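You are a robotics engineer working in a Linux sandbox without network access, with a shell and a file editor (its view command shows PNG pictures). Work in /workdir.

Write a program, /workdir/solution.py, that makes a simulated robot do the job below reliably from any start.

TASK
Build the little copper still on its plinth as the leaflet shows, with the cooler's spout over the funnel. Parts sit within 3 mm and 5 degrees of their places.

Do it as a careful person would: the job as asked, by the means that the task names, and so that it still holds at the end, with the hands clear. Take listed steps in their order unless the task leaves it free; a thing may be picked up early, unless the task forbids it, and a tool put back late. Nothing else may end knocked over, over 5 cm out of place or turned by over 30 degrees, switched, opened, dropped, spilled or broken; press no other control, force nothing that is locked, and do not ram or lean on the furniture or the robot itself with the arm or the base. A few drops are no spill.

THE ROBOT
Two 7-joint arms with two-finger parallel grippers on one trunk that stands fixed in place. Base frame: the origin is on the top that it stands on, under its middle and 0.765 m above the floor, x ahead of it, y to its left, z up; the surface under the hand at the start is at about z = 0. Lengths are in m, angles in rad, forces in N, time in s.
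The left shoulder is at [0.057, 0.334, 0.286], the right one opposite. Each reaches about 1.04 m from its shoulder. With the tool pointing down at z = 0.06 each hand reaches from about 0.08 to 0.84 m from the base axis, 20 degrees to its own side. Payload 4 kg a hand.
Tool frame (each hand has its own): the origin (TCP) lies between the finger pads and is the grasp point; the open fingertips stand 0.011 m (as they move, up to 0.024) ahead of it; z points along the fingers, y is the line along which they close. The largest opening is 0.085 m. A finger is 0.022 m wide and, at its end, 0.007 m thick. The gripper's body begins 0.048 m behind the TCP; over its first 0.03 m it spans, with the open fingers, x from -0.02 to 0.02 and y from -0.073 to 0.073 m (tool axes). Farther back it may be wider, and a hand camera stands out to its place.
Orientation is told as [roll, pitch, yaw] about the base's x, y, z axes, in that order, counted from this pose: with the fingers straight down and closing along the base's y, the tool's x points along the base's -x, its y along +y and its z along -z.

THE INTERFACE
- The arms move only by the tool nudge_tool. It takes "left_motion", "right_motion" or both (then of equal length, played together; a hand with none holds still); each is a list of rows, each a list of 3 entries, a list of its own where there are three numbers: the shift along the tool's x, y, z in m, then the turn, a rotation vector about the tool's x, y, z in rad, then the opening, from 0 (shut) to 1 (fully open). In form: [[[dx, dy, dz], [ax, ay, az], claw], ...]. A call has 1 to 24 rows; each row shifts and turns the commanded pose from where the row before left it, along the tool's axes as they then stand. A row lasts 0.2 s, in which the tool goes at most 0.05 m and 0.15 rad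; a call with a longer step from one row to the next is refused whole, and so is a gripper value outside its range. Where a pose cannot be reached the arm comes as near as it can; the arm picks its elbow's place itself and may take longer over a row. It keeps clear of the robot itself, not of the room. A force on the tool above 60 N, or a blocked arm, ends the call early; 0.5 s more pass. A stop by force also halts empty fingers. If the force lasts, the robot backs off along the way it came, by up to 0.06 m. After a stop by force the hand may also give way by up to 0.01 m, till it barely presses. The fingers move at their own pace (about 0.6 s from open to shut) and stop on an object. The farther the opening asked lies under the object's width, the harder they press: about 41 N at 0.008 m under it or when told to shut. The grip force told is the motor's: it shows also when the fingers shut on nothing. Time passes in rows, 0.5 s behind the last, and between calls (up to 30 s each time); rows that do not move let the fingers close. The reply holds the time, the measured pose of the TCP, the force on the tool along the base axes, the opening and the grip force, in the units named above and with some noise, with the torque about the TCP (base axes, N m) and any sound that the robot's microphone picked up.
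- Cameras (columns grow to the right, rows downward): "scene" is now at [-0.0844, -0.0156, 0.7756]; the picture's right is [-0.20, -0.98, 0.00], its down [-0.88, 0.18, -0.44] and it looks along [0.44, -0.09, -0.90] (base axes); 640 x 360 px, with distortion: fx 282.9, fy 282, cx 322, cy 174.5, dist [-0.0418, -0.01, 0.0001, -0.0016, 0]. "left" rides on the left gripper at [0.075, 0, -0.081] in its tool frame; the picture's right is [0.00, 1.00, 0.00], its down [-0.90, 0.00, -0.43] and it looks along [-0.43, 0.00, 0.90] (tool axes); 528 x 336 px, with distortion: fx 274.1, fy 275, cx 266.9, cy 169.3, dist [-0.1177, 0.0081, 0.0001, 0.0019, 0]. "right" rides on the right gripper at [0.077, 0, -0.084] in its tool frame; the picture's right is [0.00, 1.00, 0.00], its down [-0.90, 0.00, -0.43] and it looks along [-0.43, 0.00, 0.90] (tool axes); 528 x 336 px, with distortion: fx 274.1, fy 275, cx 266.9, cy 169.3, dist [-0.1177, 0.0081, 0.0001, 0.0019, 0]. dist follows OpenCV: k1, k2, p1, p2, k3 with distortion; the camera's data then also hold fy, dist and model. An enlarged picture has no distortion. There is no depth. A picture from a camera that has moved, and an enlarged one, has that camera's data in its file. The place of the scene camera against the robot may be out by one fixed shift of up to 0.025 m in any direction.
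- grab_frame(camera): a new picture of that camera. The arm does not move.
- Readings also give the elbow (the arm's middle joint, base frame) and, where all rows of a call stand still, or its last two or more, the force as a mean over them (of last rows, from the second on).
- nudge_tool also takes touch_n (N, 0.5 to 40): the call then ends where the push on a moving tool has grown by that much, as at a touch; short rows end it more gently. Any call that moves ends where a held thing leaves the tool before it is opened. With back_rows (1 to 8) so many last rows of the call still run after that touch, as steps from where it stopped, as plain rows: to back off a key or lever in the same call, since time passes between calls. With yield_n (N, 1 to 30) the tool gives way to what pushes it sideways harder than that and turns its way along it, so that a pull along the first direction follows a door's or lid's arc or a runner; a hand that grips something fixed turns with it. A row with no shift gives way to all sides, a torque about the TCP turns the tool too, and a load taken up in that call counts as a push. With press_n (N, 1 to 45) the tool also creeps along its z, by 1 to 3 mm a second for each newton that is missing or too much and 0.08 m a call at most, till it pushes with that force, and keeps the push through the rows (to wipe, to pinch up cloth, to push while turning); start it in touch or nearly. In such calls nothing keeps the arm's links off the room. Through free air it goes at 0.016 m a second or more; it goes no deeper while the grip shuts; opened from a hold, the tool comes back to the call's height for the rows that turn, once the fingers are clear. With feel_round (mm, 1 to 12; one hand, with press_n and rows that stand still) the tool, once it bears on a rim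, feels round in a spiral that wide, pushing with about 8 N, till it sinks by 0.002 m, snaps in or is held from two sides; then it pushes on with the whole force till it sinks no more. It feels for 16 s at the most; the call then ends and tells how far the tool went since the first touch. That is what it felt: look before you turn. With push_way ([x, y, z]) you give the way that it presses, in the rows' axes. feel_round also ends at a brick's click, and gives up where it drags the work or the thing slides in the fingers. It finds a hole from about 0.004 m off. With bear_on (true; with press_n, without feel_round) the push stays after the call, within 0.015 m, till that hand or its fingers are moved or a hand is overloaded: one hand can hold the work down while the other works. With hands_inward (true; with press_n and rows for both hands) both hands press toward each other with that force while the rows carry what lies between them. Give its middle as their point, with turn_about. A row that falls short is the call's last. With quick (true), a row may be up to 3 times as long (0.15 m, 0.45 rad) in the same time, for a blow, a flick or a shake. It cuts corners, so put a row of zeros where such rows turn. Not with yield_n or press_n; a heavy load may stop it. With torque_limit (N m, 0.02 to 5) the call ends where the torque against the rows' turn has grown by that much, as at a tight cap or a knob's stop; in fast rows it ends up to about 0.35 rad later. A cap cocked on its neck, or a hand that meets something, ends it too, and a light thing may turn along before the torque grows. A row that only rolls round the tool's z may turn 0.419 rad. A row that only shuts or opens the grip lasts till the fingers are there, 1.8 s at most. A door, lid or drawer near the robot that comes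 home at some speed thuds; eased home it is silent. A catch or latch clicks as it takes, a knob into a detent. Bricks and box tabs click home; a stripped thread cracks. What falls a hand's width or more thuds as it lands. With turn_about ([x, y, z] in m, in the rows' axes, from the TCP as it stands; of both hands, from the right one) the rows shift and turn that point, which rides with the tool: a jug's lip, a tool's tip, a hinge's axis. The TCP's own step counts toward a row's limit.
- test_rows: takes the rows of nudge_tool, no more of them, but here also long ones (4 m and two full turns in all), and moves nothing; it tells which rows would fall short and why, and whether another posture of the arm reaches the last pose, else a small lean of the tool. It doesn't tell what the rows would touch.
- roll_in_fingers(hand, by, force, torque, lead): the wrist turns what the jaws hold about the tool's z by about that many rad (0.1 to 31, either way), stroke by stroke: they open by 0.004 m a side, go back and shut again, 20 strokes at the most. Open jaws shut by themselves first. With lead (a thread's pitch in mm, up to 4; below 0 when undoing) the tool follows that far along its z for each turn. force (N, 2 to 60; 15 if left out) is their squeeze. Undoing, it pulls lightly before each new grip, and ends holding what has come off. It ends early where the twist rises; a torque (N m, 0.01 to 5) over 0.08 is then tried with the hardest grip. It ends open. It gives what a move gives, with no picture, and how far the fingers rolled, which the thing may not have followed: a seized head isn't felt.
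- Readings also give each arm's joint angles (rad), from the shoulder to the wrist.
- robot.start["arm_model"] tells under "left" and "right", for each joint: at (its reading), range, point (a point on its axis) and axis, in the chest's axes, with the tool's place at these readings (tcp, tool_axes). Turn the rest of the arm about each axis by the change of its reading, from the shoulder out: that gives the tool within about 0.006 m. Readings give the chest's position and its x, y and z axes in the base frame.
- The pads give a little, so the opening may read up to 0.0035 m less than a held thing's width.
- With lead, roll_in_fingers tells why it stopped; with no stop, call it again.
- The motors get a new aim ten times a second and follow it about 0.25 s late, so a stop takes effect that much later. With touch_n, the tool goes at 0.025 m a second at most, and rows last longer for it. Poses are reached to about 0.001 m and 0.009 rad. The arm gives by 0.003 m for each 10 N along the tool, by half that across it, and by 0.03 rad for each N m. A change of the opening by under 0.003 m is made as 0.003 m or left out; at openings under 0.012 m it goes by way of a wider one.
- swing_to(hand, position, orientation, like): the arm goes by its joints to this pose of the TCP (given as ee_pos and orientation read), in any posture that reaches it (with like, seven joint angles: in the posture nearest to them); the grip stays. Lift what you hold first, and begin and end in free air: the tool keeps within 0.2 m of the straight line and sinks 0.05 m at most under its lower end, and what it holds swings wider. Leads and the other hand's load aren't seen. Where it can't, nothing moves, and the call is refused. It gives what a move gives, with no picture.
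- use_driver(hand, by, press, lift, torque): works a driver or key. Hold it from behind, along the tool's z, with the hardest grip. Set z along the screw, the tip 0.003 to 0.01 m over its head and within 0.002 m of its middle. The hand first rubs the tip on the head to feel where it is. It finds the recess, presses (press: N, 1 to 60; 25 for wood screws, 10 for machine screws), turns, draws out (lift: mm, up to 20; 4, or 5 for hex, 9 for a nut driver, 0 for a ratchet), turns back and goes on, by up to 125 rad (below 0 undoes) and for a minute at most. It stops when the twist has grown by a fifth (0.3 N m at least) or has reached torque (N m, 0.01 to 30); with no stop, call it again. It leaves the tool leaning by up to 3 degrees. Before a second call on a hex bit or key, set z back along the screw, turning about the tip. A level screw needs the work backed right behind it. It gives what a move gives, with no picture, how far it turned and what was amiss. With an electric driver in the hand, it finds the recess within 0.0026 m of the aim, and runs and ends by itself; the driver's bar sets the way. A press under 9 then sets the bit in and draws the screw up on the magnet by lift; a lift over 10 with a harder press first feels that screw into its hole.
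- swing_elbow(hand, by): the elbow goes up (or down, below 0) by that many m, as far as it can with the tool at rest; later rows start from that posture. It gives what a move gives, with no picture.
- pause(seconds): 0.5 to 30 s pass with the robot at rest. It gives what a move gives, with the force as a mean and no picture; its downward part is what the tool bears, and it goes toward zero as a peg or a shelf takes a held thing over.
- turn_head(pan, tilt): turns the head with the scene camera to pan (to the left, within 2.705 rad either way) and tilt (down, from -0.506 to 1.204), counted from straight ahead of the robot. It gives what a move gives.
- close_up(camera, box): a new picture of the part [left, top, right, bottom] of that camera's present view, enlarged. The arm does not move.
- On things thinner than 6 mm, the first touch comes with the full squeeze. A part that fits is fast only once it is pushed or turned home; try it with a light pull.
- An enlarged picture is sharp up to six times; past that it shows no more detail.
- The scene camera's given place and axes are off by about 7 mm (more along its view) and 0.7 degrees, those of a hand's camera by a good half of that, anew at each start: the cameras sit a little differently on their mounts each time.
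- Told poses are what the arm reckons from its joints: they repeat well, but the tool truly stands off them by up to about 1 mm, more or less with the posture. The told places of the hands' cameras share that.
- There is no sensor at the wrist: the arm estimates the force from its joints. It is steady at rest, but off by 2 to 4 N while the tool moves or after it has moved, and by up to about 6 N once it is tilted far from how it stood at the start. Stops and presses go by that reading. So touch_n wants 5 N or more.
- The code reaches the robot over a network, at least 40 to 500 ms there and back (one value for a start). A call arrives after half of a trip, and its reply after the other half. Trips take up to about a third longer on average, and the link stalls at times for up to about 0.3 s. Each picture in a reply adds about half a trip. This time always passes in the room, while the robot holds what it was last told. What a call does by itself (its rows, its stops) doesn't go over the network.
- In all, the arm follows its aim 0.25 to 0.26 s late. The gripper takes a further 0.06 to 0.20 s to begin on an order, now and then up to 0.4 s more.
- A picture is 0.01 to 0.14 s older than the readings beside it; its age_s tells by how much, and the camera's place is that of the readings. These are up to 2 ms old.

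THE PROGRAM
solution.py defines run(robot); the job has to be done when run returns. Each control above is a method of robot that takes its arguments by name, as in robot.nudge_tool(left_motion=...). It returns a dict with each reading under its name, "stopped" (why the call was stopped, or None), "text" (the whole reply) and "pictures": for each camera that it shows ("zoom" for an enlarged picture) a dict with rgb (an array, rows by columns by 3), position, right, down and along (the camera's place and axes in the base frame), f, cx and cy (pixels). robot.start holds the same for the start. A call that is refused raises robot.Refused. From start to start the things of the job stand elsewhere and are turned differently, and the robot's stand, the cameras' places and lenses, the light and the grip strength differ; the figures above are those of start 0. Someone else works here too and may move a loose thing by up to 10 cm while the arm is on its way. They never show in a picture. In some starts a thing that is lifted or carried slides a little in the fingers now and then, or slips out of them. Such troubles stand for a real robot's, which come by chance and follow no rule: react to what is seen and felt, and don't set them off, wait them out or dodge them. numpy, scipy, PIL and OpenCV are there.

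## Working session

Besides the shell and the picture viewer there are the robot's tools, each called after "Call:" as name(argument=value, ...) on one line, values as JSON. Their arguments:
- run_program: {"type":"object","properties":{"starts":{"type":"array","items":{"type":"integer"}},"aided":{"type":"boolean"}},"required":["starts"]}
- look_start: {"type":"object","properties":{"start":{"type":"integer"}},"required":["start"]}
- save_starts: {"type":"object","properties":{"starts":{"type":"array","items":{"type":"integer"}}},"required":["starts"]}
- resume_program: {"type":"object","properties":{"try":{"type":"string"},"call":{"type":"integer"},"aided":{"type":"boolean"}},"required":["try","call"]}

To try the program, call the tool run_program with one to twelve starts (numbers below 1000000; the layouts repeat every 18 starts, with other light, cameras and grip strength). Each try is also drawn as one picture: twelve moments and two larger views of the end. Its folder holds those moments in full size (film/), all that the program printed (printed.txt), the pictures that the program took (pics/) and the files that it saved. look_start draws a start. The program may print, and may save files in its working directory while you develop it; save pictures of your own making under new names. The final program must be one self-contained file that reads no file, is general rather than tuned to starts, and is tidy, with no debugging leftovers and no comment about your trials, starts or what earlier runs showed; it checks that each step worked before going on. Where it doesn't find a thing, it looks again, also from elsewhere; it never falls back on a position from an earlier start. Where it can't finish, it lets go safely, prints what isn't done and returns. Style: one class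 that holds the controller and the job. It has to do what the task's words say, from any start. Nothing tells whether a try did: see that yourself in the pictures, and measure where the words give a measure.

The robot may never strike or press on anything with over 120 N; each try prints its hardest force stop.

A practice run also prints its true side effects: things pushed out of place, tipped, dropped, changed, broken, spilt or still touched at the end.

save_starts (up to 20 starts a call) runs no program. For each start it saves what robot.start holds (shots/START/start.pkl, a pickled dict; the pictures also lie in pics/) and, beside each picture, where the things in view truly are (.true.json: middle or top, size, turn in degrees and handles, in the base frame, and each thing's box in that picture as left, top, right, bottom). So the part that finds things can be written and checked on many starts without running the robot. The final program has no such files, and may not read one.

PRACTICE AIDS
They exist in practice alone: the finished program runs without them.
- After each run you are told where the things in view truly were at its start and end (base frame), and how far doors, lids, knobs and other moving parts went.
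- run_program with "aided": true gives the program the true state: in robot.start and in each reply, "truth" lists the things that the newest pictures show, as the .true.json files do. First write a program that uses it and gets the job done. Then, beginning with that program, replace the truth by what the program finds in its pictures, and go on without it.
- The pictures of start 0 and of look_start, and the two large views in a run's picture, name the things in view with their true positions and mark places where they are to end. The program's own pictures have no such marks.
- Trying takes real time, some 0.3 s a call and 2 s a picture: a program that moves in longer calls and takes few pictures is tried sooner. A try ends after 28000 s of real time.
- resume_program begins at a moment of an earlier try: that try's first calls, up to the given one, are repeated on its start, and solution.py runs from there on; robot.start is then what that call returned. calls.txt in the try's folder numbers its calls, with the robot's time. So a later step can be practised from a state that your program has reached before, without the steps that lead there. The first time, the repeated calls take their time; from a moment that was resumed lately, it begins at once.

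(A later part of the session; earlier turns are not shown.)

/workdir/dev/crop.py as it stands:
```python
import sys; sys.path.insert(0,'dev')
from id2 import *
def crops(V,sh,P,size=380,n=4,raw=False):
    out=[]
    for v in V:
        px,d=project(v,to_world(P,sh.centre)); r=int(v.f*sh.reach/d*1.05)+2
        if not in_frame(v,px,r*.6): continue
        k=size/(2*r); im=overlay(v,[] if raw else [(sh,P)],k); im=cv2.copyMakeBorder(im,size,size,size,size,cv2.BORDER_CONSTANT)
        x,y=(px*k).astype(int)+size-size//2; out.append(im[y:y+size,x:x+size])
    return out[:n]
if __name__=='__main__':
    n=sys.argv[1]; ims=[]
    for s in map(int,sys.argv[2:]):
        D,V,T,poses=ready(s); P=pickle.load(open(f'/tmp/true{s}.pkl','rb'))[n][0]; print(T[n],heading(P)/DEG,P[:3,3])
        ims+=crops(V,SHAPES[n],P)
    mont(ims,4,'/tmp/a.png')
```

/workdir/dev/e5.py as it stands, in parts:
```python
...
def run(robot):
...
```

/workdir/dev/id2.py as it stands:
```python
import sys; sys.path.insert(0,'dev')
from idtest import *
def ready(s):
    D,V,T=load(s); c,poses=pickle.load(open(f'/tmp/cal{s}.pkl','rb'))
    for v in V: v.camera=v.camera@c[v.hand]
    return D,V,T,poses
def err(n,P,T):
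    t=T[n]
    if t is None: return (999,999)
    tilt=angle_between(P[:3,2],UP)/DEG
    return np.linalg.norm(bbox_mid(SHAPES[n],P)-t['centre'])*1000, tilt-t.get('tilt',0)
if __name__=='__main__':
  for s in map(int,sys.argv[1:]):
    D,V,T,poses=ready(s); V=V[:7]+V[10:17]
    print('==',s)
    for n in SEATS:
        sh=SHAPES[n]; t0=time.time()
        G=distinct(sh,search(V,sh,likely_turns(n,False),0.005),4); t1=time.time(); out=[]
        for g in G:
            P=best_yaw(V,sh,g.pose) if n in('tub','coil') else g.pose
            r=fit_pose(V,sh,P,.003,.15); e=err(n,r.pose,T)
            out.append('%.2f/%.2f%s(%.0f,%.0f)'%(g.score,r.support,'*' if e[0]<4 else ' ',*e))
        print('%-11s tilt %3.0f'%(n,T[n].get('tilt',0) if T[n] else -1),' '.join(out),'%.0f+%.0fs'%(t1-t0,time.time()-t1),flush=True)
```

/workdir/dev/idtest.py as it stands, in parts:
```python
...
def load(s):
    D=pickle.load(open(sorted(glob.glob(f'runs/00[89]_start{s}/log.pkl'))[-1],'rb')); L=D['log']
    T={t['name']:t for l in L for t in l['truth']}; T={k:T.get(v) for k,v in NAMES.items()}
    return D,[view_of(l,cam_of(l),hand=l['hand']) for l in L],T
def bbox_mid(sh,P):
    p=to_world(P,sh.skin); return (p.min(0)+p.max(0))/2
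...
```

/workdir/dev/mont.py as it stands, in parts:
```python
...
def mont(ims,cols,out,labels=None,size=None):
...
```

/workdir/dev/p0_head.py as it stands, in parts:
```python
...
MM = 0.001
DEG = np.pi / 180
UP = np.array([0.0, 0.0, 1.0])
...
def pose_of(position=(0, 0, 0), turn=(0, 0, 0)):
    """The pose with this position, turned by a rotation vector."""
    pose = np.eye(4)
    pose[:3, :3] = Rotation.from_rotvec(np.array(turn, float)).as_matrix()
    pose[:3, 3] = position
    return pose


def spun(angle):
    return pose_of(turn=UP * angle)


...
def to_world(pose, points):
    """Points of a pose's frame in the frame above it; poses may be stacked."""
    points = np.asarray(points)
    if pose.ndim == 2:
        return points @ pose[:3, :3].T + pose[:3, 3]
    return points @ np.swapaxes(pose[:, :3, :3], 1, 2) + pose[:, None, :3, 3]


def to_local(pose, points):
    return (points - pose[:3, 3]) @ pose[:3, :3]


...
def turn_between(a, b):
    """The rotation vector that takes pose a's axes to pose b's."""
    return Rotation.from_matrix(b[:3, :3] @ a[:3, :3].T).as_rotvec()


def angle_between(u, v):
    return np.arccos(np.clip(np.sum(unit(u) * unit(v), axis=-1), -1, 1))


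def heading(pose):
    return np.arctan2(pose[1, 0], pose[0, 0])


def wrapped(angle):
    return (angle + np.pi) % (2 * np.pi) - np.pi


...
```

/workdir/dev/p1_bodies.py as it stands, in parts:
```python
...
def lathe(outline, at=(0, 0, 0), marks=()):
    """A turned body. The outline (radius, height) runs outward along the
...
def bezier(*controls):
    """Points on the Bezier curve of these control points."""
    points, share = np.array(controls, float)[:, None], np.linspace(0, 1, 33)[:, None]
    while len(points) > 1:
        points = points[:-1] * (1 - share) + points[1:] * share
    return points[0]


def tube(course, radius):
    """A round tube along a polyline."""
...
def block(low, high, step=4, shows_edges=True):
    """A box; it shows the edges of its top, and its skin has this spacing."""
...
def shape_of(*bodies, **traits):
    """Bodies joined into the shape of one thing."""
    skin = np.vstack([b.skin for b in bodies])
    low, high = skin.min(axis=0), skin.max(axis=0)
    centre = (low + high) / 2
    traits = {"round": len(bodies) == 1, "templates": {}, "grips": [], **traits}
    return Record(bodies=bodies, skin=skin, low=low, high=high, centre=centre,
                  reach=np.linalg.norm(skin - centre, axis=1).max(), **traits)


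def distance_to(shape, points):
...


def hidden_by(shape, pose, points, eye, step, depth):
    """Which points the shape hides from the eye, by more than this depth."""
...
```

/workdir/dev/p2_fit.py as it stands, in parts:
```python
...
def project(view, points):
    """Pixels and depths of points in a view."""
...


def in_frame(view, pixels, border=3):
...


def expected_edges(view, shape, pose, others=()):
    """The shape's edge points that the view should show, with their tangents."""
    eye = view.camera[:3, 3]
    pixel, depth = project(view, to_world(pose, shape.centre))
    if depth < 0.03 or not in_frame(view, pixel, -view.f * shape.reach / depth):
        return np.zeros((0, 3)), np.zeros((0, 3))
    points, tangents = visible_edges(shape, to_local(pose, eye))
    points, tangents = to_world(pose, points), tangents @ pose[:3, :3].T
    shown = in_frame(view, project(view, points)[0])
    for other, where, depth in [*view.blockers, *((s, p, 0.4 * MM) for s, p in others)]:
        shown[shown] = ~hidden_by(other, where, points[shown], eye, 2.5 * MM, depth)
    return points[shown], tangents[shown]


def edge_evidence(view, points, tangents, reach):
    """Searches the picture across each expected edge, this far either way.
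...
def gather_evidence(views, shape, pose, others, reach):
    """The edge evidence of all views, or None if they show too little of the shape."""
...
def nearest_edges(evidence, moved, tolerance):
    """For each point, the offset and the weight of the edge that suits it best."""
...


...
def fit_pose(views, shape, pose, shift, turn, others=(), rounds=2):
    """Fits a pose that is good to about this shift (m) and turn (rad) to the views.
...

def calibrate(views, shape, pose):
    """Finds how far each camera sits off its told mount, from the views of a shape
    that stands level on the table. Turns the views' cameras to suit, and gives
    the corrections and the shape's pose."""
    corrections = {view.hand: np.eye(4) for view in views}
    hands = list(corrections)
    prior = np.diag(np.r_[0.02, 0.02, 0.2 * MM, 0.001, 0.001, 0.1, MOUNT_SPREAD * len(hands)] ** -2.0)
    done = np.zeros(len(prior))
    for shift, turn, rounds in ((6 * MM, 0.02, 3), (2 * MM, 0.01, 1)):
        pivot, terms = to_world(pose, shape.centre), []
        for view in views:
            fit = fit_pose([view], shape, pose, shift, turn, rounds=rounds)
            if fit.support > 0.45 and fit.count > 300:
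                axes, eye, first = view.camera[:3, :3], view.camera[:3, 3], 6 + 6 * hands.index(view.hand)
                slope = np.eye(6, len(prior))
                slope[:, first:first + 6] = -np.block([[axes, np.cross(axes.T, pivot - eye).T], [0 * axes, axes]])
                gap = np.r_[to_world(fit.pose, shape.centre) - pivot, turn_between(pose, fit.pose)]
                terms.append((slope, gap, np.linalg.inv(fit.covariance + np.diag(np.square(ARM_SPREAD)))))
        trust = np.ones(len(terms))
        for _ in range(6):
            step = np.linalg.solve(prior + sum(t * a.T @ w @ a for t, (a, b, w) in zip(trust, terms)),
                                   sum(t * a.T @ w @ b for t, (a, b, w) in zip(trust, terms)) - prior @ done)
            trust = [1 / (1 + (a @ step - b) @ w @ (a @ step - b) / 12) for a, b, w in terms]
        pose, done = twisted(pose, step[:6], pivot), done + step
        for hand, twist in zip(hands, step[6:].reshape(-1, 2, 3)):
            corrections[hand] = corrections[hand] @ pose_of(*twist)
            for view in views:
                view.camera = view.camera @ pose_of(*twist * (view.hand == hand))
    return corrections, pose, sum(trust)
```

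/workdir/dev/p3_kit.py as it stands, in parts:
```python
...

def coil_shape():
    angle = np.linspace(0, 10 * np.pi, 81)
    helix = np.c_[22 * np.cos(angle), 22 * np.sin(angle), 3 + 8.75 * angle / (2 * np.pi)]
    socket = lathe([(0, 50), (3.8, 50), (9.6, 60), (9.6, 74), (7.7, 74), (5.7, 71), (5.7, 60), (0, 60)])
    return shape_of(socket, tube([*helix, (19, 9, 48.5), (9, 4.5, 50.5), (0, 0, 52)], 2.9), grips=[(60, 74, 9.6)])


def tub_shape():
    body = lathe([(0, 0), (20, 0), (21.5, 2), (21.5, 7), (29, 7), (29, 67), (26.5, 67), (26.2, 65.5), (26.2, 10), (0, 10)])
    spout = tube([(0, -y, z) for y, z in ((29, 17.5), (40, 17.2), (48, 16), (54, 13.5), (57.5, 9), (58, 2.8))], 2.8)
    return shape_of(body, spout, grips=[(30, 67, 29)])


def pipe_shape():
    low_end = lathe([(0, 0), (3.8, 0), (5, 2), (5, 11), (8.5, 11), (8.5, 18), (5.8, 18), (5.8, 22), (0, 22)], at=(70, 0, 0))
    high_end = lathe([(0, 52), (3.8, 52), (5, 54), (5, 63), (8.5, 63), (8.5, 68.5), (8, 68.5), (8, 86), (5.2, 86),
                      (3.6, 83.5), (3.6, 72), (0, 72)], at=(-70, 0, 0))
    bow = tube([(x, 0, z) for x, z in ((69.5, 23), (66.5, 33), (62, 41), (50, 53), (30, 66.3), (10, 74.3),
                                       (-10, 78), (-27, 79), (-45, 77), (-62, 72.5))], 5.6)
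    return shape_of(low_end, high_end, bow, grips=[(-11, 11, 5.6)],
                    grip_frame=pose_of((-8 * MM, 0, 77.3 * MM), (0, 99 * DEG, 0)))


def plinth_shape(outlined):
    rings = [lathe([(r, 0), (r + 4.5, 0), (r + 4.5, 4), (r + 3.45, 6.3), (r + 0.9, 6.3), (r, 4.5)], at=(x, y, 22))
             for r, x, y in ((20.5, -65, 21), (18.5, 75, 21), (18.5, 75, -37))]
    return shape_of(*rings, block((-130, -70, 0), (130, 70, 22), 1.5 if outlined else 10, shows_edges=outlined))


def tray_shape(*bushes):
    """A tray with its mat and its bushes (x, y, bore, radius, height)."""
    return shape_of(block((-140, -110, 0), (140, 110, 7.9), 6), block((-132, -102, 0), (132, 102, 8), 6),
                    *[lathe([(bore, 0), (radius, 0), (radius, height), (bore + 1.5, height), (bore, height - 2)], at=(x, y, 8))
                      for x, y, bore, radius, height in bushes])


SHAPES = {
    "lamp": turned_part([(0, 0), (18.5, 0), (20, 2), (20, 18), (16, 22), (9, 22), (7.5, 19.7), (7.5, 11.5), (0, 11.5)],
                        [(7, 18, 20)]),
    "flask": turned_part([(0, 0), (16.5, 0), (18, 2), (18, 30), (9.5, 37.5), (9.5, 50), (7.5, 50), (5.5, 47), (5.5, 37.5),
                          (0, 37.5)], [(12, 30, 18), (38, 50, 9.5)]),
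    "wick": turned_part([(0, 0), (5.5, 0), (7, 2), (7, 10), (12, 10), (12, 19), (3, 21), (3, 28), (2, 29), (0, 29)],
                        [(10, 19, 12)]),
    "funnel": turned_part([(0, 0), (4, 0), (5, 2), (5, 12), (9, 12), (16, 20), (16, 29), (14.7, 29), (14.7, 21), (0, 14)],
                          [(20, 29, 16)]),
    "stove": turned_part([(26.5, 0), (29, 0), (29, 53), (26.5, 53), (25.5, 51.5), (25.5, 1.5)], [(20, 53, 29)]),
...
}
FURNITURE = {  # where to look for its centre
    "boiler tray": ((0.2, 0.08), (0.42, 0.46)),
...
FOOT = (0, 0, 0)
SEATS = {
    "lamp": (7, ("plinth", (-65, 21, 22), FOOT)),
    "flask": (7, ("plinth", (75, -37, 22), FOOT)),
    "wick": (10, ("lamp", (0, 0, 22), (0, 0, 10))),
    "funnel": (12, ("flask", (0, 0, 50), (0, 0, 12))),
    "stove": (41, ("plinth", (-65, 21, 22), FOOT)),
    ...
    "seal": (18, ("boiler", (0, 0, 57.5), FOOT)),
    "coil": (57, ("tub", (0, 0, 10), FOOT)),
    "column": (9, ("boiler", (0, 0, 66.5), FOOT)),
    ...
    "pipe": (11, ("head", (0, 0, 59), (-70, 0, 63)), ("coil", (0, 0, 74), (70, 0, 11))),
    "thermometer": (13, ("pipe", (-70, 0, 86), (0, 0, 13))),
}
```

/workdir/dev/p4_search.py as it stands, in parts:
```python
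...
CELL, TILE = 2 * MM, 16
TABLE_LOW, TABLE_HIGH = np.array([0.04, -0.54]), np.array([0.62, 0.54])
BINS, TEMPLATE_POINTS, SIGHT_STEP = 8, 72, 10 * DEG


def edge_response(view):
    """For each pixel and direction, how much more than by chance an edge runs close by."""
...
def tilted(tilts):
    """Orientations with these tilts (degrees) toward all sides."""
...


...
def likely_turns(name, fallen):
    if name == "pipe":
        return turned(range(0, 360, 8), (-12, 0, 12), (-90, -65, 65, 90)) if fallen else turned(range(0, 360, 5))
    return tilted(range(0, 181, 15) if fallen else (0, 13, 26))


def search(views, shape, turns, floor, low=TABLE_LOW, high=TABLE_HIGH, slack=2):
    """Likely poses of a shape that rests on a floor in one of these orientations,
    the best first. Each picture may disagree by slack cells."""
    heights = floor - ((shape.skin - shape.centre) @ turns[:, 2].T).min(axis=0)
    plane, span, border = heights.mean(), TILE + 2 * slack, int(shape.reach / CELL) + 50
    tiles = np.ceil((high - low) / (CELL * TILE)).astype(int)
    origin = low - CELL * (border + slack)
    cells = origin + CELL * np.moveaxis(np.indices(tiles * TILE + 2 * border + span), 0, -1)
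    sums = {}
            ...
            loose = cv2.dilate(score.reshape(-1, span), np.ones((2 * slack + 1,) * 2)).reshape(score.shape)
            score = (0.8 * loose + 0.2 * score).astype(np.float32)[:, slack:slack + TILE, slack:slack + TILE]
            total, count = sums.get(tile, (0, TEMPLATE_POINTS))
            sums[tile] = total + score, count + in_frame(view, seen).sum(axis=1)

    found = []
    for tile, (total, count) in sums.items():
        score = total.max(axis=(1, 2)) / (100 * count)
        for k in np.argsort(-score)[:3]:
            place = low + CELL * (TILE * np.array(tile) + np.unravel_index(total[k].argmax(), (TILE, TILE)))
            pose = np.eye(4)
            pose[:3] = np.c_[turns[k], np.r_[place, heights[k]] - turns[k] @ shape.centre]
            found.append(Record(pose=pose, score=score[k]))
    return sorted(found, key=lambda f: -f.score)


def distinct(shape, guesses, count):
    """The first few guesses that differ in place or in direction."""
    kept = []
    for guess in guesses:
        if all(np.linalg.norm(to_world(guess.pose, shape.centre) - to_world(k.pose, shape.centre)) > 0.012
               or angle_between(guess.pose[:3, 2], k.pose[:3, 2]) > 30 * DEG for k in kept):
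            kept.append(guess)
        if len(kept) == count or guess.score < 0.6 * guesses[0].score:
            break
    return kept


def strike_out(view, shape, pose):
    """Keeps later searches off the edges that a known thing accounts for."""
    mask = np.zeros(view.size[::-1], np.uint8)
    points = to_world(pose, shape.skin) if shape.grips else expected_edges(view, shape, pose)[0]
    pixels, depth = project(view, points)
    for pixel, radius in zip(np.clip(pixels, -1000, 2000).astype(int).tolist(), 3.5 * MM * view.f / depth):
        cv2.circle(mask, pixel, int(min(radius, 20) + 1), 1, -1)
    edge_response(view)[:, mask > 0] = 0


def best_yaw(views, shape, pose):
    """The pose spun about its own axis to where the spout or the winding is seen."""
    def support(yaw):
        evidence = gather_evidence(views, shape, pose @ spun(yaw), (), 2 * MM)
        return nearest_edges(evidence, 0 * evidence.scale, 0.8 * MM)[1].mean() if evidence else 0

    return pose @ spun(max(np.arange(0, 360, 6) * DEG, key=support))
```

```bash
cd /workdir && python - <<'E'
s=open('dev/p3_kit.py').read()
old=s[s.index('def coil_shape'):s.index('def plinth_shape')]
new='''def coil_shape():
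    angle = np.linspace(0, 10 * np.pi, 81)
    helix = np.c_[22 * np.cos(angle), 22 * np.sin(angle), 3.3 + 8.8 * angle / (2 * np.pi)]
    link = [helix[-1], (13.3, 9.5, 50.7), (0, 0, 49.5)]
    socket = lathe([(0, 50), (3.8, 50), (9.6, 59.5), (9.6, 74), (7.5, 74), (5.7, 71), (5.7, 60), (0, 60)])
    return shape_of(socket, tube([*helix, *link[1:]], 2.7), grips=[(60, 74, 9.6)],
                    telltale=shape_of(tube([*helix[-4:], *link[1:]], 2.7), round=False))


def tub_shape():
    body = lathe([(0, 0), (20, 0), (21.5, 2), (21.5, 7), (29, 7), (29, 67), (26.5, 67), (26.2, 65.5), (26.2, 11), (0, 11)])
    spout = tube(bezier((0, -29, 21.5), (0, -46, 18), (0, -62, 17), (0, -58, 2)), 2.6)
    return shape_of(body, spout, grips=[(30, 67, 29)], telltale=shape_of(spout, round=False))


def pipe_shape():
    low_end = lathe([(0, 0), (3.8, 0), (5, 2), (5, 11), (8.5, 11), (8.5, 18), (5.8, 18), (5.8, 22), (0, 22)], at=(70, 0, 0))
    high_end = lathe([(0, 52), (3.8, 52), (5, 54), (5, 63), (8.5, 63), (8.5, 68.5), (8.1, 68.5), (8.1, 83), (5.1, 83),
                      (3.6, 80.5), (3.6, 69), (0, 69)], at=(-70, 0, 0))
    bow = tube(bezier((70, 0, 16), (68.3, 0, 60.5), (-8.3, 0, 92), (-62, 0, 72.5)), 5.7)
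    return shape_of(low_end, high_end, bow, grips=[(-11, 11, 5.7)],
                    grip_frame=pose_of((-8 * MM, 0, 76.3 * MM), (0, 99 * DEG, 0)))


'''
s=s.replace(old,new).replace('("pipe", (-70, 0, 86)','("pipe", (-70, 0, 83)').replace('("tub", (0, 0, 10), FOOT)','("tub", (0, 0, 11), FOOT)'); open('dev/p3_kit.py','w').write(s)
s=open('dev/p4_search.py').read()
old=s[s.index('def best_yaw'):]
new='''def best_yaw(views, shape, pose, others=()):
    """The pose spun about its own axis to where its telltale piece is seen, and how clearly."""
    def support(yaw):
        spin = pose @ spun(yaw)
        evidence = gather_evidence(views, shape.telltale, spin, [(shape, spin), *others], 2 * MM)
        return np.sum(nearest_edges(evidence, 0 * evidence.scale, 0.7 * MM)[1] - 0.35) if evidence else 0

    yaws = np.arange(0, 360, 4) * DEG
    supports = np.array([support(yaw) for yaw in yaws])
    best = yaws[supports.argmax()]
    return pose @ spun(best), supports.max() - max(supports[np.abs(wrapped(yaws - best)) > 15 * DEG].max(), 0)
'''
s=s.replace(old,new); open('dev/p4_search.py','w').write(s)
E
cat > /tmp/t.py <<'E'
import sys; sys.path.insert(0,'dev')
from id2 import *
b=bezier((70, 0, 16), (68.3, 0, 60.5), (-8.3, 0, 92), (-62, 0, 72.5)); print(b[14:30:2])
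for s in (2,3,4,5,7,8,9,11,12,13,14,15):
    D,V,T,_=ready(s); R=pickle.load(open(f'/tmp/true{s}.pkl','rb')); V=V[10:17]; o=[]
    for n in ('tub','coil'):
        t0=time.time(); P,m=best_yaw(V,SHAPES[n],R[n][0]); r=fit_pose(V,SHAPES[n],P,.001,.03)
        o.append('%s %6.1f %6.1f m %5.1f sup %.2f sd %.1f %.1fs'%(n,wrapped(heading(P)-T[n]['yaw']*DEG)/DEG,wrapped(heading(r.pose)-T[n]['yaw']*DEG)/DEG,m,r.support,r.covariance[5,5]**.5/DEG,time.time()-t0))
    print(s,*o)
E
python /tmp/t.py
```

```text
[[ 32.9496   0.      63.7593]
 [ 23.5      0.      68.25  ]
 [ 13.4411   0.      71.9907]
 [  2.916    0.      74.9258]
 [ -7.9319   0.      76.9995]
 [-18.9594   0.      78.1562]
 [-30.0232   0.      78.3403]
 [-40.9801   0.      77.4961]]
2 tub    0.1   -0.1 m  61.9 sup 0.67 sd 0.4 0.6s coil    0.3    0.0 m  27.4 sup 0.54 sd 1.1 1.1s
3 tub   -0.5   -0.7 m  77.1 sup 0.69 sd 0.3 0.7s coil   -0.1   -0.3 m  28.3 sup 0.58 sd 1.1 0.9s
4 tub    0.0   -0.1 m  26.7 sup 0.49 sd 0.5 0.7s coil    0.8    0.3 m  22.5 sup 0.53 sd 1.1 0.8s
5 tub   -0.0    0.3 m  62.8 sup 0.60 sd 0.3 0.6s coil   -8.8   -8.3 m   0.0 sup 0.58 sd 1.4 0.6s
7 tub    1.0    0.2 m  -1.0 sup 0.58 sd 0.6 0.7s coil   -0.6   -0.4 m  49.7 sup 0.55 sd 1.1 0.8s
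8 tub   -6.3   -6.1 m  -7.8 sup 0.65 sd 0.4 0.7s coil    1.0    1.1 m  42.6 sup 0.55 sd 1.0 0.8s
9 tub   -0.7   -0.4 m   0.3 sup 0.64 sd 0.7 0.6s coil  -11.3  -11.2 m   7.7 sup 0.58 sd 1.3 0.9s
11 tub   -5.9   -6.8 m  -0.2 sup 0.60 sd 0.5 0.8s coil    1.2    0.8 m  35.9 sup 0.55 sd 1.1 0.9s
12 tub   -0.1   -0.3 m  52.7 sup 0.54 sd 0.4 0.6s coil   -1.3   -1.2 m  40.1 sup 0.51 sd 1.1 0.9s
13 tub    0.2   -0.8 m  26.7 sup 0.61 sd 0.3 0.7s coil   -0.2   -0.2 m  23.4 sup 0.52 sd 1.0 0.9s
14 tub   -0.0   -0.2 m  64.6 sup 0.67 sd 0.4 0.6s coil    0.4    0.5 m  34.3 sup 0.57 sd 1.0 0.9s
15 tub -112.3 -112.2 m -12.8 sup 0.07 sd 0.7 0.6s coil    0.8    0.5 m  34.6 sup 0.57 sd 1.1 1.0s
```

```bash
cd /workdir && python - <<'E'
s=open('dev/p3_kit.py').read()
s=s.replace("block((-140, -110, 0), (140, 110, 7.9), 6), block((-132, -102, 0), (132, 102, 8), 6),","block((-140, -110, -20), (140, 110, 7.9), 6), block((-132, -102, 0), (132, 102, 8), 6),")
s=s.replace('''FURNITURE = {''','''COLOURS = {
    "lamp": (140, 97, 58), "flask": (90, 90, 138), "wick": (180, 168, 166), "funnel": (192, 170, 158),
    "stove": (62, 52, 50), "pedestal": (126, 79, 55), "boiler": (152, 71, 43), "tub": (125, 46, 26),
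    "seal": (190, 180, 173), "coil": (113, 94, 83), "column": (88, 45, 33), "basket": (118, 100, 133),
    "head": (139, 67, 46), "pipe": (144, 86, 51), "thermometer": (172, 162, 160),
}
FURNITURE = {''')
open('dev/p3_kit.py','w').write(s)
s=open('dev/p4_search.py').read()
s+='''

def colour_gap(views, name, pose):
    """How far the hue seen at a pose is from the part's own."""
    shape, seen = SHAPES[name], [COLOURS[name]]
    for view in views:
        points = to_world(pose, shape.skin[::3])
        points = points[in_frame(view, project(view, points)[0])]
        points = points[~hidden_by(shape, pose, points, view.camera[:3, 3], 1.5 * MM, 0.2 * MM)]
        seen.extend(view.rgb[tuple(np.round(project(view, points)[0][:, ::-1]).astype(int).T)])
    ratio = np.log((np.median(seen, axis=0) + 3) / np.add(COLOURS[name], 3))
    return np.linalg.norm(ratio - ratio[1])


def plausibility(views, name, fit, known):
    """A fit's support, lessened if it has the wrong colour, floats, sinks in or takes another part's place."""
    points = to_world(fit.pose, SHAPES[name].skin)
    distances = [(shape, distance_to(shape, to_local(pose, points))) for shape, pose in known]
    gap = min([points[:, 2].min()] + [d.min() for _, d in distances])
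    taken = max([0] + [np.mean(d < 1.5 * MM) for shape, d in distances if shape.grips])
    return (fit.support - 0.4 * max(colour_gap(views, name, fit.pose) - 0.2, 0)
            - 0.03 * max(abs(gap) / MM - 2, 0) - 2 * max(taken - 0.08, 0))


def candidates(views, name, fallen, floor, low, high, known):
    """Fitted poses at which the views may show a loose part."""
    shape, fits = SHAPES[name], []
    for guess in distinct(shape, search(views, shape, likely_turns(name, fallen), floor, low, high), 5):
        fit = fit_pose(views, shape, guess.pose, 3 * MM, 0.15, known)
        for turn in [pose_of(turn=turn_between(fit.pose, np.eye(4)))] * 0:
            pass
        if shape.telltale and fit.support > 0.35:
            fit = fit_pose(views, shape, best_yaw(views, shape, fit.pose, known)[0], 1.5 * MM, 0.05, known)
        fits.append(fit)
    return fits
'''
open('dev/p4_search.py','w').write(s)
s=open('dev/p1_bodies.py').read()
s=s.replace('"templates": {}, "grips": [], **traits}','"templates": {}, "grips": [], "telltale": None, **traits}')
open('dev/p1_bodies.py','w').write(s)
E
cat > dev/id4.py <<'E'
import sys; sys.path.insert(0,'dev')
from id2 import *
for s in map(int,sys.argv[1:]):
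    D,V,T,poses=ready(s); V=V[:7]+V[10:17]; t0=time.time()
    R=pickle.load(open(f'/tmp/true{s}.pkl','rb'))
    known=lambda: [(SHAPES[n],P) for n,P in poses.items()]
    for v in V:
        for sh,P in known()[:1]+known()[3:]: strike_out(v,sh,P)
    pool=[]; out=[]
    for fallen,need in ((False,.5),(False,.45),(True,.4)):
        pool+=[(n,f) for n in SEATS if n not in poses for f in candidates(V,n,fallen,.005,TABLE_LOW,TABLE_HIGH,known())]
        pool=[(plausibility(V,n,f,known()),n,f) for n,f in pool]; pool.sort(key=lambda x:-x[0]); left=[]
        for p0,n,f in pool:
            if n in poses: continue
            p=plausibility(V,n,f,known()) if p0>need else p0
            if p>need:
                poses[n]=f.pose; e=err(n,f.pose,T); out.append('%s %.2f%s'%(n,p,'' if e[0]<5 and abs(e[1])<6 else ' !!(%.0f,%.0f)'%e))
                for v in V: strike_out(v,SHAPES[n],f.pose)
            else: left.append((n,f))
        pool=[(n,f) for n,f in left if n not in poses]
        out.append('| %.0fs'%(time.time()-t0)+' rest '+','.join('%s %.2f(%.0f)'%(n,plausibility(V,n,f,known()),err(n,f.pose,T)[0]) for n,f in pool[:3])+' |')
        if all(n in poses for n in SEATS): break
    print(s,*out,[n for n in SEATS if n not in poses],flush=True)
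    pickle.dump(poses,open(f'/tmp/found{s}.pkl','wb'))
E
export OMP_NUM_THREADS=1 OPENBLAS_NUM_THREADS=1
time (python dev/id4.py 2 5 12 > /tmp/o1.txt 2>&1 &  python dev/id4.py 9 14 15 > /tmp/o2.txt 2>&1; wait); cat /tmp/o1.txt /tmp/o2.txt
```

```text
2 tub 0.67 thermometer 0.66 head 0.64 wick 0.60 pedestal 0.59 seal 0.58 column 0.57 lamp 0.56 coil 0.54 basket 0.52 pipe 0.51 funnel 0.50 !!(1,27) | 69s rest stove 0.50(2),boiler 0.45(4),boiler -0.14(771) | flask 0.53 stove 0.50 boiler 0.45 | 77s rest  | []
5 thermometer 0.74 lamp 0.71 seal 0.68 wick 0.65 flask 0.62 column 0.60 head 0.60 tub 0.60 !!(9,-0) basket 0.59 boiler 0.57 coil 0.56 pipe 0.55 stove 0.55 | 59s rest funnel 0.23(612),pedestal 0.17(805),funnel -0.24(633) | | 65s rest pedestal 0.24(461),funnel 0.23(612),funnel 0.23(612) | funnel 0.64 !!(7,1) pedestal 0.55 !!(7,-0) | 105s rest  | []
12 thermometer 0.80 column 0.72 seal 0.72 lamp 0.71 basket 0.66 boiler 0.60 funnel 0.57 stove 0.56 tub 0.55 !!(6,2) pedestal 0.53 coil 0.51 | 67s rest head 0.48(1),pipe 0.44(2),wick 0.44(6) | head 0.48 | 86s rest pipe 0.44(2),pipe 0.44(2),wick 0.44(6) | wick 0.71 pipe 0.44 | 182s rest flask 0.39(3),flask 0.39(3),flask 0.39(3) | ['flask']
9 flask 0.67 head 0.64 wick 0.59 tub 0.58 coil 0.58 thermometer 0.55 pipe 0.52 boiler 0.51 | 66s rest seal 0.50(3),lamp 0.49(1),column 0.48(2) | seal 0.50 lamp 0.49 column 0.48 basket 0.46 stove 0.45 | 85s rest funnel 0.32(12),funnel 0.32(12),funnel 0.21(202) | pedestal 0.67 !!(6,-0) funnel 0.66 !!(6,1) | 123s rest  | []
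14 thermometer 0.71 tub 0.67 wick 0.64 lamp 0.64 column 0.61 seal 0.60 coil 0.57 funnel 0.56 !!(2,21) flask 0.55 head 0.55 boiler 0.54 pipe 0.53 | 64s rest basket 0.47(2),stove 0.47(1),pedestal 0.13(798) | basket 0.47 stove 0.47 | 73s rest pedestal 0.12(798),pedestal 0.12(798),pedestal 0.11(790) | pedestal 0.49 !!(6,0) | 94s rest  | []
15 thermometer 0.75 wick 0.69 lamp 0.68 column 0.62 pedestal 0.61 tub 0.61 seal 0.60 flask 0.60 coil 0.57 basket 0.56 boiler 0.56 head 0.54 stove 0.52 funnel 0.52 !!(6,-10) pipe 0.52 | 64s rest  | []
real	6m6.992s
user	10m38.700s
sys	0m1.684s
```

```bash
cd /workdir && python - <<'E'
s=open('dev/p4_search.py').read()
s=s.replace("for k in np.argsort(-score)[:3]:","for k in np.argsort(-score)[:max(3, 60 // len(sums))]:").replace("k.pose[:3, 2]) > 30 * DEG","k.pose[:3, 2]) > 18 * DEG")
s=s[:s.index('def candidates')]+'''def candidates(views, name, fallen, floor, region, known):
    """Fitted poses, with their plausibility, at which the views may show a loose part."""
    shape, fits = SHAPES[name], []
    for guess in distinct(shape, search(views, shape, likely_turns(name, fallen), floor, *region), 5):
        fit = fit_pose(views, shape, guess.pose, 3 * MM, 0.15, known)
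        if shape.telltale and plausibility(views, name, fit, known) > 0.25:
            fit = fit_pose(views, shape, best_yaw(views, shape, fit.pose, known)[0], 1.5 * MM, 0.05, known)
        fits.append((plausibility(views, name, fit, known), name, fit))
    return fits


def around(point, reach):
    return point[:2] - reach, point[:2] + reach


def identify(views, names, known, region):
    """The poses of those of the named loose parts that the views show in a region.
    Standing parts are sought first, then fallen ones, then those on the plinth."""
    found, known = {}, list(known)
    for view in views:
        view.response = None
        for shape, pose in known:
            strike_out(view, shape, pose)
    for fallen, floor in ((False, 5 * MM), (True, 5 * MM), (True, 24 * MM)):
        pool = [c for name in names if name not in found for c in candidates(views, name, fallen, floor, region, known)]
        for _, name, fit in sorted(pool, key=lambda c: -c[0]):
            shape = SHAPES[name]
            if name in found or (score := plausibility(views, name, fit, known)) < PLAUSIBLE - 0.05:
                continue
            if shape.round:
                lowest, spot = to_world(fit.pose, shape.skin)[:, 2].min(), around(to_world(fit.pose, shape.centre), 15 * MM)
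                score, _, fit = max([(score, name, fit), *candidates(views, name, True, lowest, spot, known)], key=lambda c: c[0])
            if score > PLAUSIBLE:
                found[name] = fit.pose
                known.append((shape, fit.pose))
                for view in views:
                    strike_out(view, shape, fit.pose)
    return found
'''
s=s.replace("BINS, TEMPLATE_POINTS, SIGHT_STEP = 8, 72, 10 * DEG","BINS, TEMPLATE_POINTS, SIGHT_STEP = 8, 72, 10 * DEG\nPLAUSIBLE = 0.33")
s=s.replace("TABLE_LOW, TABLE_HIGH = np.array([0.04, -0.54]), np.array([0.62, 0.54])","TABLE = np.array([0.04, -0.54]), np.array([0.62, 0.54])").replace("low=TABLE_LOW, high=TABLE_HIGH, slack=2","low, high, slack=2")
open('dev/p4_search.py','w').write(s)
s=open('dev/id2.py').read().replace("bbox_mid(SHAPES[n],P)-t","to_world(P,SHAPES[n].centre)-t"); open('dev/id2.py','w').write(s)
E
cat > dev/id4.py <<'E'
import sys; sys.path.insert(0,'dev')
from id2 import *
for s in map(int,sys.argv[1:]):
    D,V,T,poses=ready(s); V=V[:7]+V[10:17]; t0=time.time()
    known=[(SHAPES[n],P) for n,P in poses.items()]
    F=identify(V,list(SEATS),known,TABLE); out=[]
    for n,P in F.items():
        e=err(n,P,T); out.append('%s(%.0f,%.0f)%s'%(n[:4],*e,'' if e[0]<4 and abs(e[1])<6 else '!!'))
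    print(s,'%.0fs'%(time.time()-t0),*out,[n for n in SEATS if n not in F],flush=True)
    pickle.dump({**poses,**F},open(f'/tmp/found{s}.pkl','wb'))
E
export OMP_NUM_THREADS=1 OPENBLAS_NUM_THREADS=1
time (python dev/id4.py 2 5 12 3 7 > /tmp/o1.txt 2>&1 &  python dev/id4.py 9 14 15 8 11  > /tmp/o2.txt 2>&1; wait); cat /tmp/o1.txt /tmp/o2.txt
```

```text
Still running in the background as job /tmp/bash_jobs.1000/46fe6b0bf6dd (pid 2827).
```

```bash
cat /tmp/bash_jobs.1000/46fe6b0bf6dd/stdout /tmp/bash_jobs.1000/46fe6b0bf6dd/stderr
```

```text
2 224s tub(1,1) ther(1,5) head(1,0) wick(1,2) pede(2,0) seal(2,177)!! colu(1,180)!! lamp(1,-1) coil(2,0) funn(4,25)!! bask(2,0) stov(1,157)!! boil(2,2) flas(1,-0) ['pipe']
5 222s ther(2,2) lamp(2,1) seal(2,1) wick(3,2) flas(1,0) colu(2,150)!! head(2,0) tub(1,-0) bask(2,0) boil(3,0) coil(1,1) stov(2,0) funn(2,1) pede(1,-0) pipe(237,58)!! []
12 185s ther(1,3) colu(1,0) seal(1,1) lamp(1,1) bask(1,0) boil(1,1) funn(2,4) stov(1,1) tub(3,2) pede(1,0) coil(1,0) head(1,1) wick(0,2) flas(2,3) ['pipe']
3 230s tub(1,1) boil(1,0) head(1,0) funn(1,1) colu(0,180)!! lamp(0,1) bask(1,1) seal(0,179)!! coil(2,0) wick(0,2) ther(2,3) stov(1,153)!! flas(2,-0) pede(1,-1) ['pipe']
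7 203s boil(1,0) pede(1,0) flas(1,0) stov(4,1) funn(2,3) head(2,0) tub(1,0) lamp(3,1) seal(2,179)!! coil(1,1) colu(2,0) bask(2,0) wick(3,4) ther(1,4) ['pipe']
9 230s flas(1,0) head(1,0) tub(2,1) coil(2,0) ther(3,2) boil(3,2) seal(4,175)!! lamp(1,4) colu(2,179)!! bask(1,1) stov(2,1) funn(2,1) pede(2,-0) wick(519,137)!! ['pipe']
14 221s ther(0,3) tub(2,1) wick(1,2) lamp(2,3) colu(1,180)!! seal(1,3) coil(1,1) flas(2,0) funn(1,11)!! head(2,0) boil(2,1) bask(2,1) stov(1,180)!! ['pedestal', 'pipe']
15 206s ther(2,4) lamp(1,2) funn(1,1) colu(1,180)!! pede(1,0) tub(1,0) seal(1,179)!! flas(1,1) coil(1,0) bask(1,0) boil(1,1) head(1,1) stov(1,156)!! wick(516,136)!! ['pipe']
8 188s ther(2,2) funn(2,1) tub(2,0) colu(2,0) seal(2,2) pede(2,0) head(3,0) flas(2,1) lamp(3,3) coil(1,0) wick(2,3) bask(2,0) boil(2,1) stov(2,0) ['pipe']
11 186s ther(2,8)!! lamp(1,2) wick(1,1) colu(0,0) seal(1,178)!! boil(1,0) tub(1,0) pede(1,0) stov(1,0) bask(1,0) head(1,0) coil(1,0) funn(1,13)!! flas(0,0) pipe(207,71)!! []

real	17m48.065s
user	34m0.611s
sys	0m4.525s
```

```bash
cd /workdir && cat > /tmp/t.py <<'E'
import sys; sys.path.insert(0,'dev')
from id2 import *
import cProfile,pstats
D,V,T,poses=ready(15); V=V[:7]+V[10:17]
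F=pickle.load(open('/tmp/found15.pkl','rb'))
known=[(SHAPES[n],P) for n,P in F.items() if n not in('lamp','stove','tub')]
cProfile.run("identify(V,['lamp','stove','tub'],known,TABLE)",'/tmp/prof')
pstats.Stats('/tmp/prof').sort_stats('cumtime').print_stats(22)
E
export OMP_NUM_THREADS=1 OPENBLAS_NUM_THREADS=1
python /tmp/t.py | cut -c1-130 | tail -28 &
cat > /tmp/t2.py <<'E'
import sys; sys.path.insert(0,'dev')
from crop import *
ims=[]
for s in (2,11,14):
    D,V,T,poses=ready(s); t=T['funnel']; print(t); sh=SHAPES['funnel']
    P=pose_of(np.array(t['centre'])-sh.centre); r=fit_pose(V,sh,P,.002,.001); print(r.support,r.pose[:3,3])
    ims+=crops(V[10:17],sh,r.pose,250,3)+crops(V[10:17],sh,r.pose,250,3,True)
mont(ims,6,'/tmp/a.png')
E
python /tmp/t2.py; wait
```

```text
{'name': 'tiny enamel funnel', 'centre': [0.166, -0.217, 0.023], 'size': [0.032, 0.032, 0.029], 'yaw': -46.0, 'tilt': 0, 'foot_top_z': [0.008, 0.037]}
0.5335223717192776 [ 0.1665 -0.2185  0.008 ]
{'name': 'tiny enamel funnel', 'centre': [0.188, -0.269, 0.023], 'size': [0.032, 0.032, 0.029], 'yaw': -89.0, 'tilt': 0, 'foot_top_z': [0.008, 0.037]}
0.6019690841205635 [ 0.1891 -0.2694  0.008 ]
{'name': 'tiny enamel funnel', 'centre': [0.189, -0.269, 0.023], 'size': [0.032, 0.032, 0.029], 'yaw': -91.0, 'tilt': 0, 'foot_top_z': [0.008, 0.037]}
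0.6167360045341768 [ 0.1879 -0.2689  0.0086]
   Ordered by: cumulative time
   List reduced from 269 to 22 due to restriction <22>

   ncalls  tottime  percall  cumtime  percall filename:lineno(function)
        1    0.000    0.000   25.105   25.105 {built-in method builtins.exec}
        1    0.000    0.000   25.105   25.105 <string>:1(<module>)
        1    0.001    0.001   25.105   25.105 <string>:715(identify)
        5    0.013    0.003   22.307    4.461 <string>:700(candidates)
      547    0.056    0.000   10.681    0.020 <string>:333(gather_evidence)
        5    3.427    0.685    9.835    1.967 <string>:599(search)
     7714    0.330    0.000    8.434    0.001 <string>:291(expected_edges)
    49436    1.490    0.000    7.896    0.000 <string>:236(hidden_by)
        5    0.002    0.000    6.914    1.383 <string>:665(best_yaw)
      450    0.012    0.000    6.912    0.015 <string>:667(support)
       25    0.034    0.001    5.201    0.208 <string>:374(fit_pose)
     8112    0.063    0.000    3.904    0.000 <string>:232(distance_to)
     3223    0.092    0.000    3.559    0.001 <string>:253(visible_edges)
      252    0.133    0.001    2.754    0.011 <string>:655(strike_out)
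   343855    2.579    0.000    2.579    0.000 {method 'reduce' of 'numpy.ufunc' objects}
    14967    1.441    0.000    2.492    0.000 <string>:97(table_distance)
     2657    0.566    0.000    2.397    0.001 <string>:305(edge_evidence)
     9733    0.440    0.000    2.186    0.000 <string>:137(distance)
      322    1.998    0.006    2.161    0.007 <string>:548(edge_response)
     7726    0.111    0.000    1.880    0.000 <string>:565(templates)
    59679    1.058    0.000    1.564    0.000 <string>:280(project)
       48    0.609    0.013    1.193    0.025 <string>:356(search_twist)
```

View /tmp/a.png

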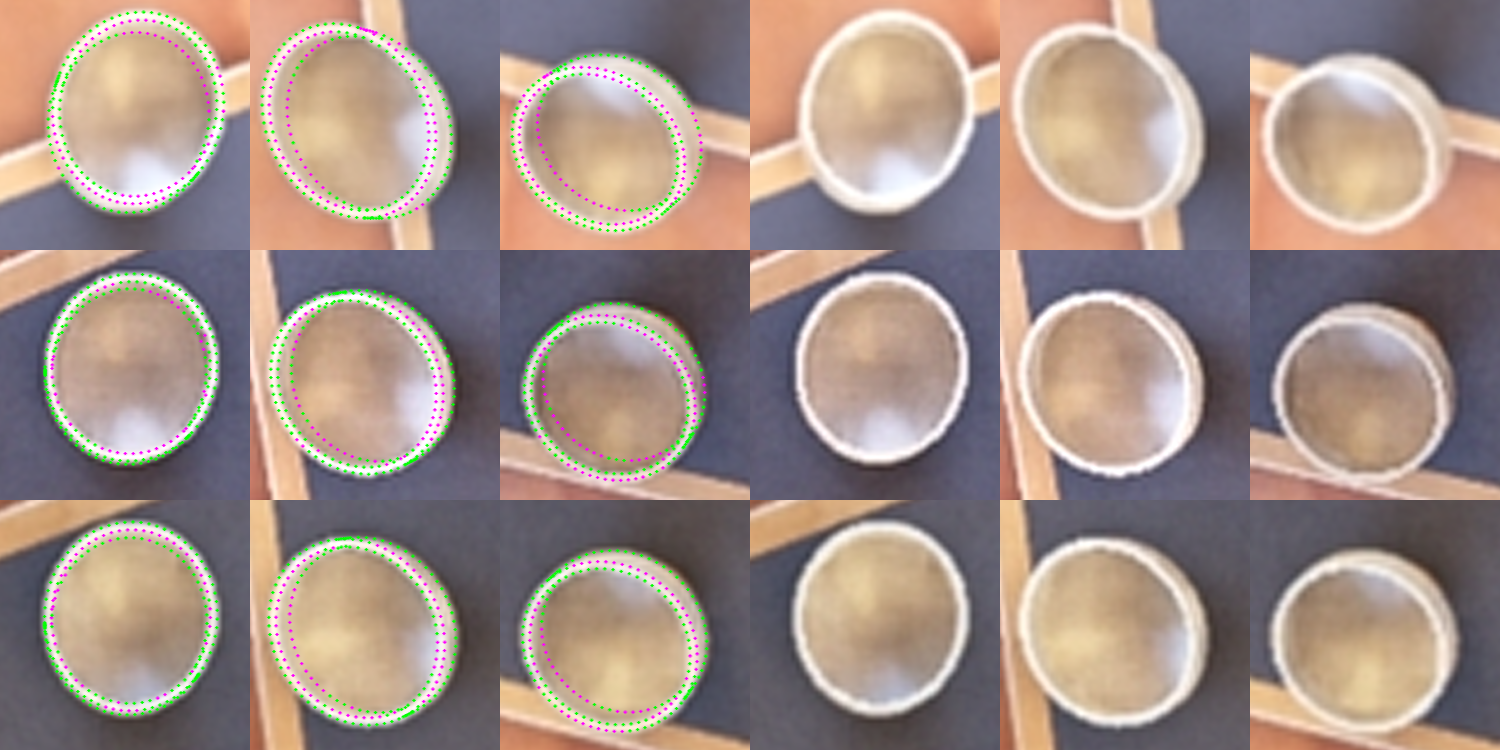

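```bash
cd /workdir && python - <<'E'
s=open('dev/p3_kit.py').read()
s=s.replace("(16, 29), (14.7, 29), (14.7, 21), (0, 14)],\n                          [(20, 29, 16)])","(16, 29), (14.4, 29), (14.4, 23), (12.5, 20),\n                           (0, 14)], [(20, 29, 16)])")
s=s.replace('''FURNITURE = {''','''REVERSIBLE = ("stove", "seal", "column")
FURNITURE = {''')
open('dev/p3_kit.py','w').write(s)
s=open('dev/p2_fit.py').read()
old=s[s.index("    for other, where, depth in [*view.blockers"):s.index("    return points[shown], tangents[shown]\n\n\ndef edge_evidence")]
new='''    sight = to_world(pose, shape.centre) - eye
    for other, where, depth in [*view.blockers, *((s, p, 0.4 * MM) for s, p in others)]:
        offset = to_world(where, other.centre) - eye
        offset -= sight * min(offset @ sight / (sight @ sight), 1)
        if offset @ offset < (shape.reach + other.reach) ** 2:
            shown[shown] = ~hidden_by(other, where, points[shown], eye, 2.5 * MM, depth)
'''
s=s.replace(old,new)
s=s.replace('''def calibrate(''','''def fit_resting(views, shape, pose, shift, turn, others):
    """Fits a loose part, and takes it to stand upright if that suits the views as well."""
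    fit = fit_pose(views, shape, pose, shift, turn, others)
    if angle_between(fit.pose[:3, 2], UP) > 35 * DEG:
        return fit
    top = np.r_[shape.centre[:2], 0.8 * shape.high[2]]
    upright = pose_of(to_world(fit.pose, top), UP * heading(fit.pose)) @ pose_of(-top)
    upright = fit_pose(views, shape, upright, 1.5 * MM, [0.002, 0.002, 0.03], others)
    return upright if upright.support > fit.support - 0.025 else fit


def calibrate(''')
open('dev/p2_fit.py','w').write(s)

s=open('dev/p4_search.py').read()
s=s.replace("    return tilted(range(0, 181, 15) if fallen else (0, 13, 26))","    return tilted(range(0, 91 if name in REVERSIBLE else 181, 15) if fallen else (0, 13, 26))")
s=s[:s.index('def candidates')]+'''def candidates(views, name, fallen, floor, region, others):
    """Fits, each with its plausibility, of the places where the views may show a loose part."""
    shape = SHAPES[name]
    guesses = distinct(shape, search(views, shape, likely_turns(name, fallen), floor, *region), 5)
    fits = [fit_pose(views, shape, guess.pose, 3 * MM, 0.15, others) for guess in guesses]
    return [(plausibility(views, name, fit, others), name, fit) for fit in fits]


def around(point, reach):
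    return point[:2] - reach, point[:2] + reach


def identify(views, names, known, region):
    """The poses of those of the named loose parts that the views show in a region.
    Standing parts are sought first, then fallen ones, then those on the plinth."""
    found, others = {}, [(SHAPES[name], pose) for name, pose in known.items()]
    for view in views:
        view.response = None
    for name, pose in known.items():
        if "tray" not in name:
            strike_out(views, SHAPES[name], pose)
    for fallen, floor in ((False, 5 * MM), (True, 5 * MM), (True, 24 * MM)):
        pool = [c for name in names if name not in found for c in candidates(views, name, fallen, floor, region, others)]
        for _, name, fit in sorted(pool, key=lambda c: -c[0]):
            shape = SHAPES[name]
            if name in found or (score := plausibility(views, name, fit, others)) < PLAUSIBLE - 0.05:
                continue
            if shape.round and (shape.reach < 25 * MM or score < 0.45):
                lowest, spot = to_world(fit.pose, shape.skin)[:, 2].min(), around(to_world(fit.pose, shape.centre), 15 * MM)
                score, _, fit = max([(score, name, fit), *candidates(views, name, True, lowest, spot, others)], key=lambda c: c[0])
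            if score > PLAUSIBLE:
                pose = best_yaw(views, shape, fit.pose, others)[0] if shape.telltale else fit.pose
                found[name] = fit_resting(views, shape, pose, 1.5 * MM, 0.05, others).pose
                others.append((shape, found[name]))
                strike_out(views, shape, found[name])
    return found
'''
old=s[s.index('def strike_out'):s.index('def best_yaw')]
s=s.replace(old,'''def strike_out(views, shape, pose):
    """Keeps later searches off the edges that a known thing accounts for."""
    for view in views:
        mask = np.zeros(view.size[::-1], np.uint8)
        pixels, depth = project(view, to_world(pose, shape.skin) if shape.grips else expected_edges(view, shape, pose)[0])
        shown = in_frame(view, pixels, -10)
        for pixel, radius in zip(pixels[shown].astype(int).tolist(), 3.5 * MM * view.f / depth[shown]):
            cv2.circle(mask, pixel, int(min(radius, 20) + 1), 1, -1)
        edge_response(view)[:, mask > 0] = 0


''')
open('dev/p4_search.py','w').write(s)
s=open('dev/id4.py').read().replace("identify(V,list(SEATS),known,TABLE)","identify(V,list(SEATS),poses,TABLE)"); open('dev/id4.py','w').write(s)
E
export OMP_NUM_THREADS=1 OPENBLAS_NUM_THREADS=1
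time (python dev/id4.py 2 5 12 3 7 > /tmp/o1.txt 2>&1 &  python dev/id4.py 9 14 15 8 11  > /tmp/o2.txt 2>&1; wait); cat /tmp/o1.txt /tmp/o2.txt
```

```text
2 93s tub(1,0) ther(1,0) head(1,0) funn(2,0) wick(1,0) pede(2,0) seal(1,0) colu(1,0) lamp(1,-1) bask(2,0) pipe(2,0) stov(1,1) coil(2,0) boil(2,2) flas(1,-0) []
5 99s ther(2,0) lamp(2,0) seal(2,0) wick(3,2) flas(1,0) colu(2,0) head(2,0) bask(2,0) boil(3,0) coil(1,1) pipe(2,0) stov(2,0) tub(1,-0) funn(2,0) pede(1,-0) []
12 64s ther(0,0) colu(1,0) seal(1,0) lamp(1,0) bask(1,0) boil(1,1) funn(1,0) stov(1,1) tub(2,0) pede(1,0) head(1,0) coil(0,0) pipe(2,0) wick(0,2) flas(2,0) []
3 104s funn(1,0) tub(1,0) boil(1,0) head(1,0) colu(0,0) lamp(0,0) bask(1,0) seal(0,0) ther(1,0) pipe(2,0) coil(2,0) wick(0,0) stov(1,1) flas(2,-0) pede(1,-1) []
7 62s funn(1,0) boil(1,0) pede(1,0) flas(1,0) stov(4,1) head(2,0) tub(1,0) lamp(3,0) seal(2,0) coil(1,0) ther(2,0) colu(2,0) pipe(2,2) bask(2,0) wick(3,0) []
9 93s flas(1,0) head(1,0) wick(4,0) tub(2,0) ther(3,0) pipe(2,0) coil(2,0) boil(3,2) seal(3,0) lamp(1,0) colu(2,0) bask(1,0) stov(2,0) funn(2,1) pede(2,-0) []
14 82s funn(1,0) ther(1,0) tub(2,0) wick(1,0) lamp(1,0) colu(1,0) seal(1,0) coil(1,0) flas(1,0) head(2,0) boil(2,0) pipe(2,0) bask(2,0) stov(1,0) pede(1,-0) []
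15 63s ther(1,0) wick(1,0) lamp(1,0) funn(1,1) colu(1,0) pede(1,0) tub(1,0) seal(1,0) flas(1,0) bask(1,0) boil(1,0) head(1,0) stov(1,-0) pipe(1,0) coil(1,0) []
8 64s ther(2,0) tub(2,0) colu(2,0) funn(1,0) seal(2,0) pede(2,0) head(2,0) flas(2,0) wick(2,0) lamp(2,0) coil(1,0) pipe(2,0) bask(2,0) boil(2,0) stov(2,0) []
11 64s ther(2,7)!! lamp(1,0) wick(1,0) funn(1,0) colu(0,0) seal(1,0) boil(1,0) pede(1,0) tub(1,0) stov(1,-0) bask(1,0) head(1,0) flas(0,0) pipe(2,0) coil(1,0) []
real	7m4.669s
user	12m59.036s
sys	0m1.823s
```

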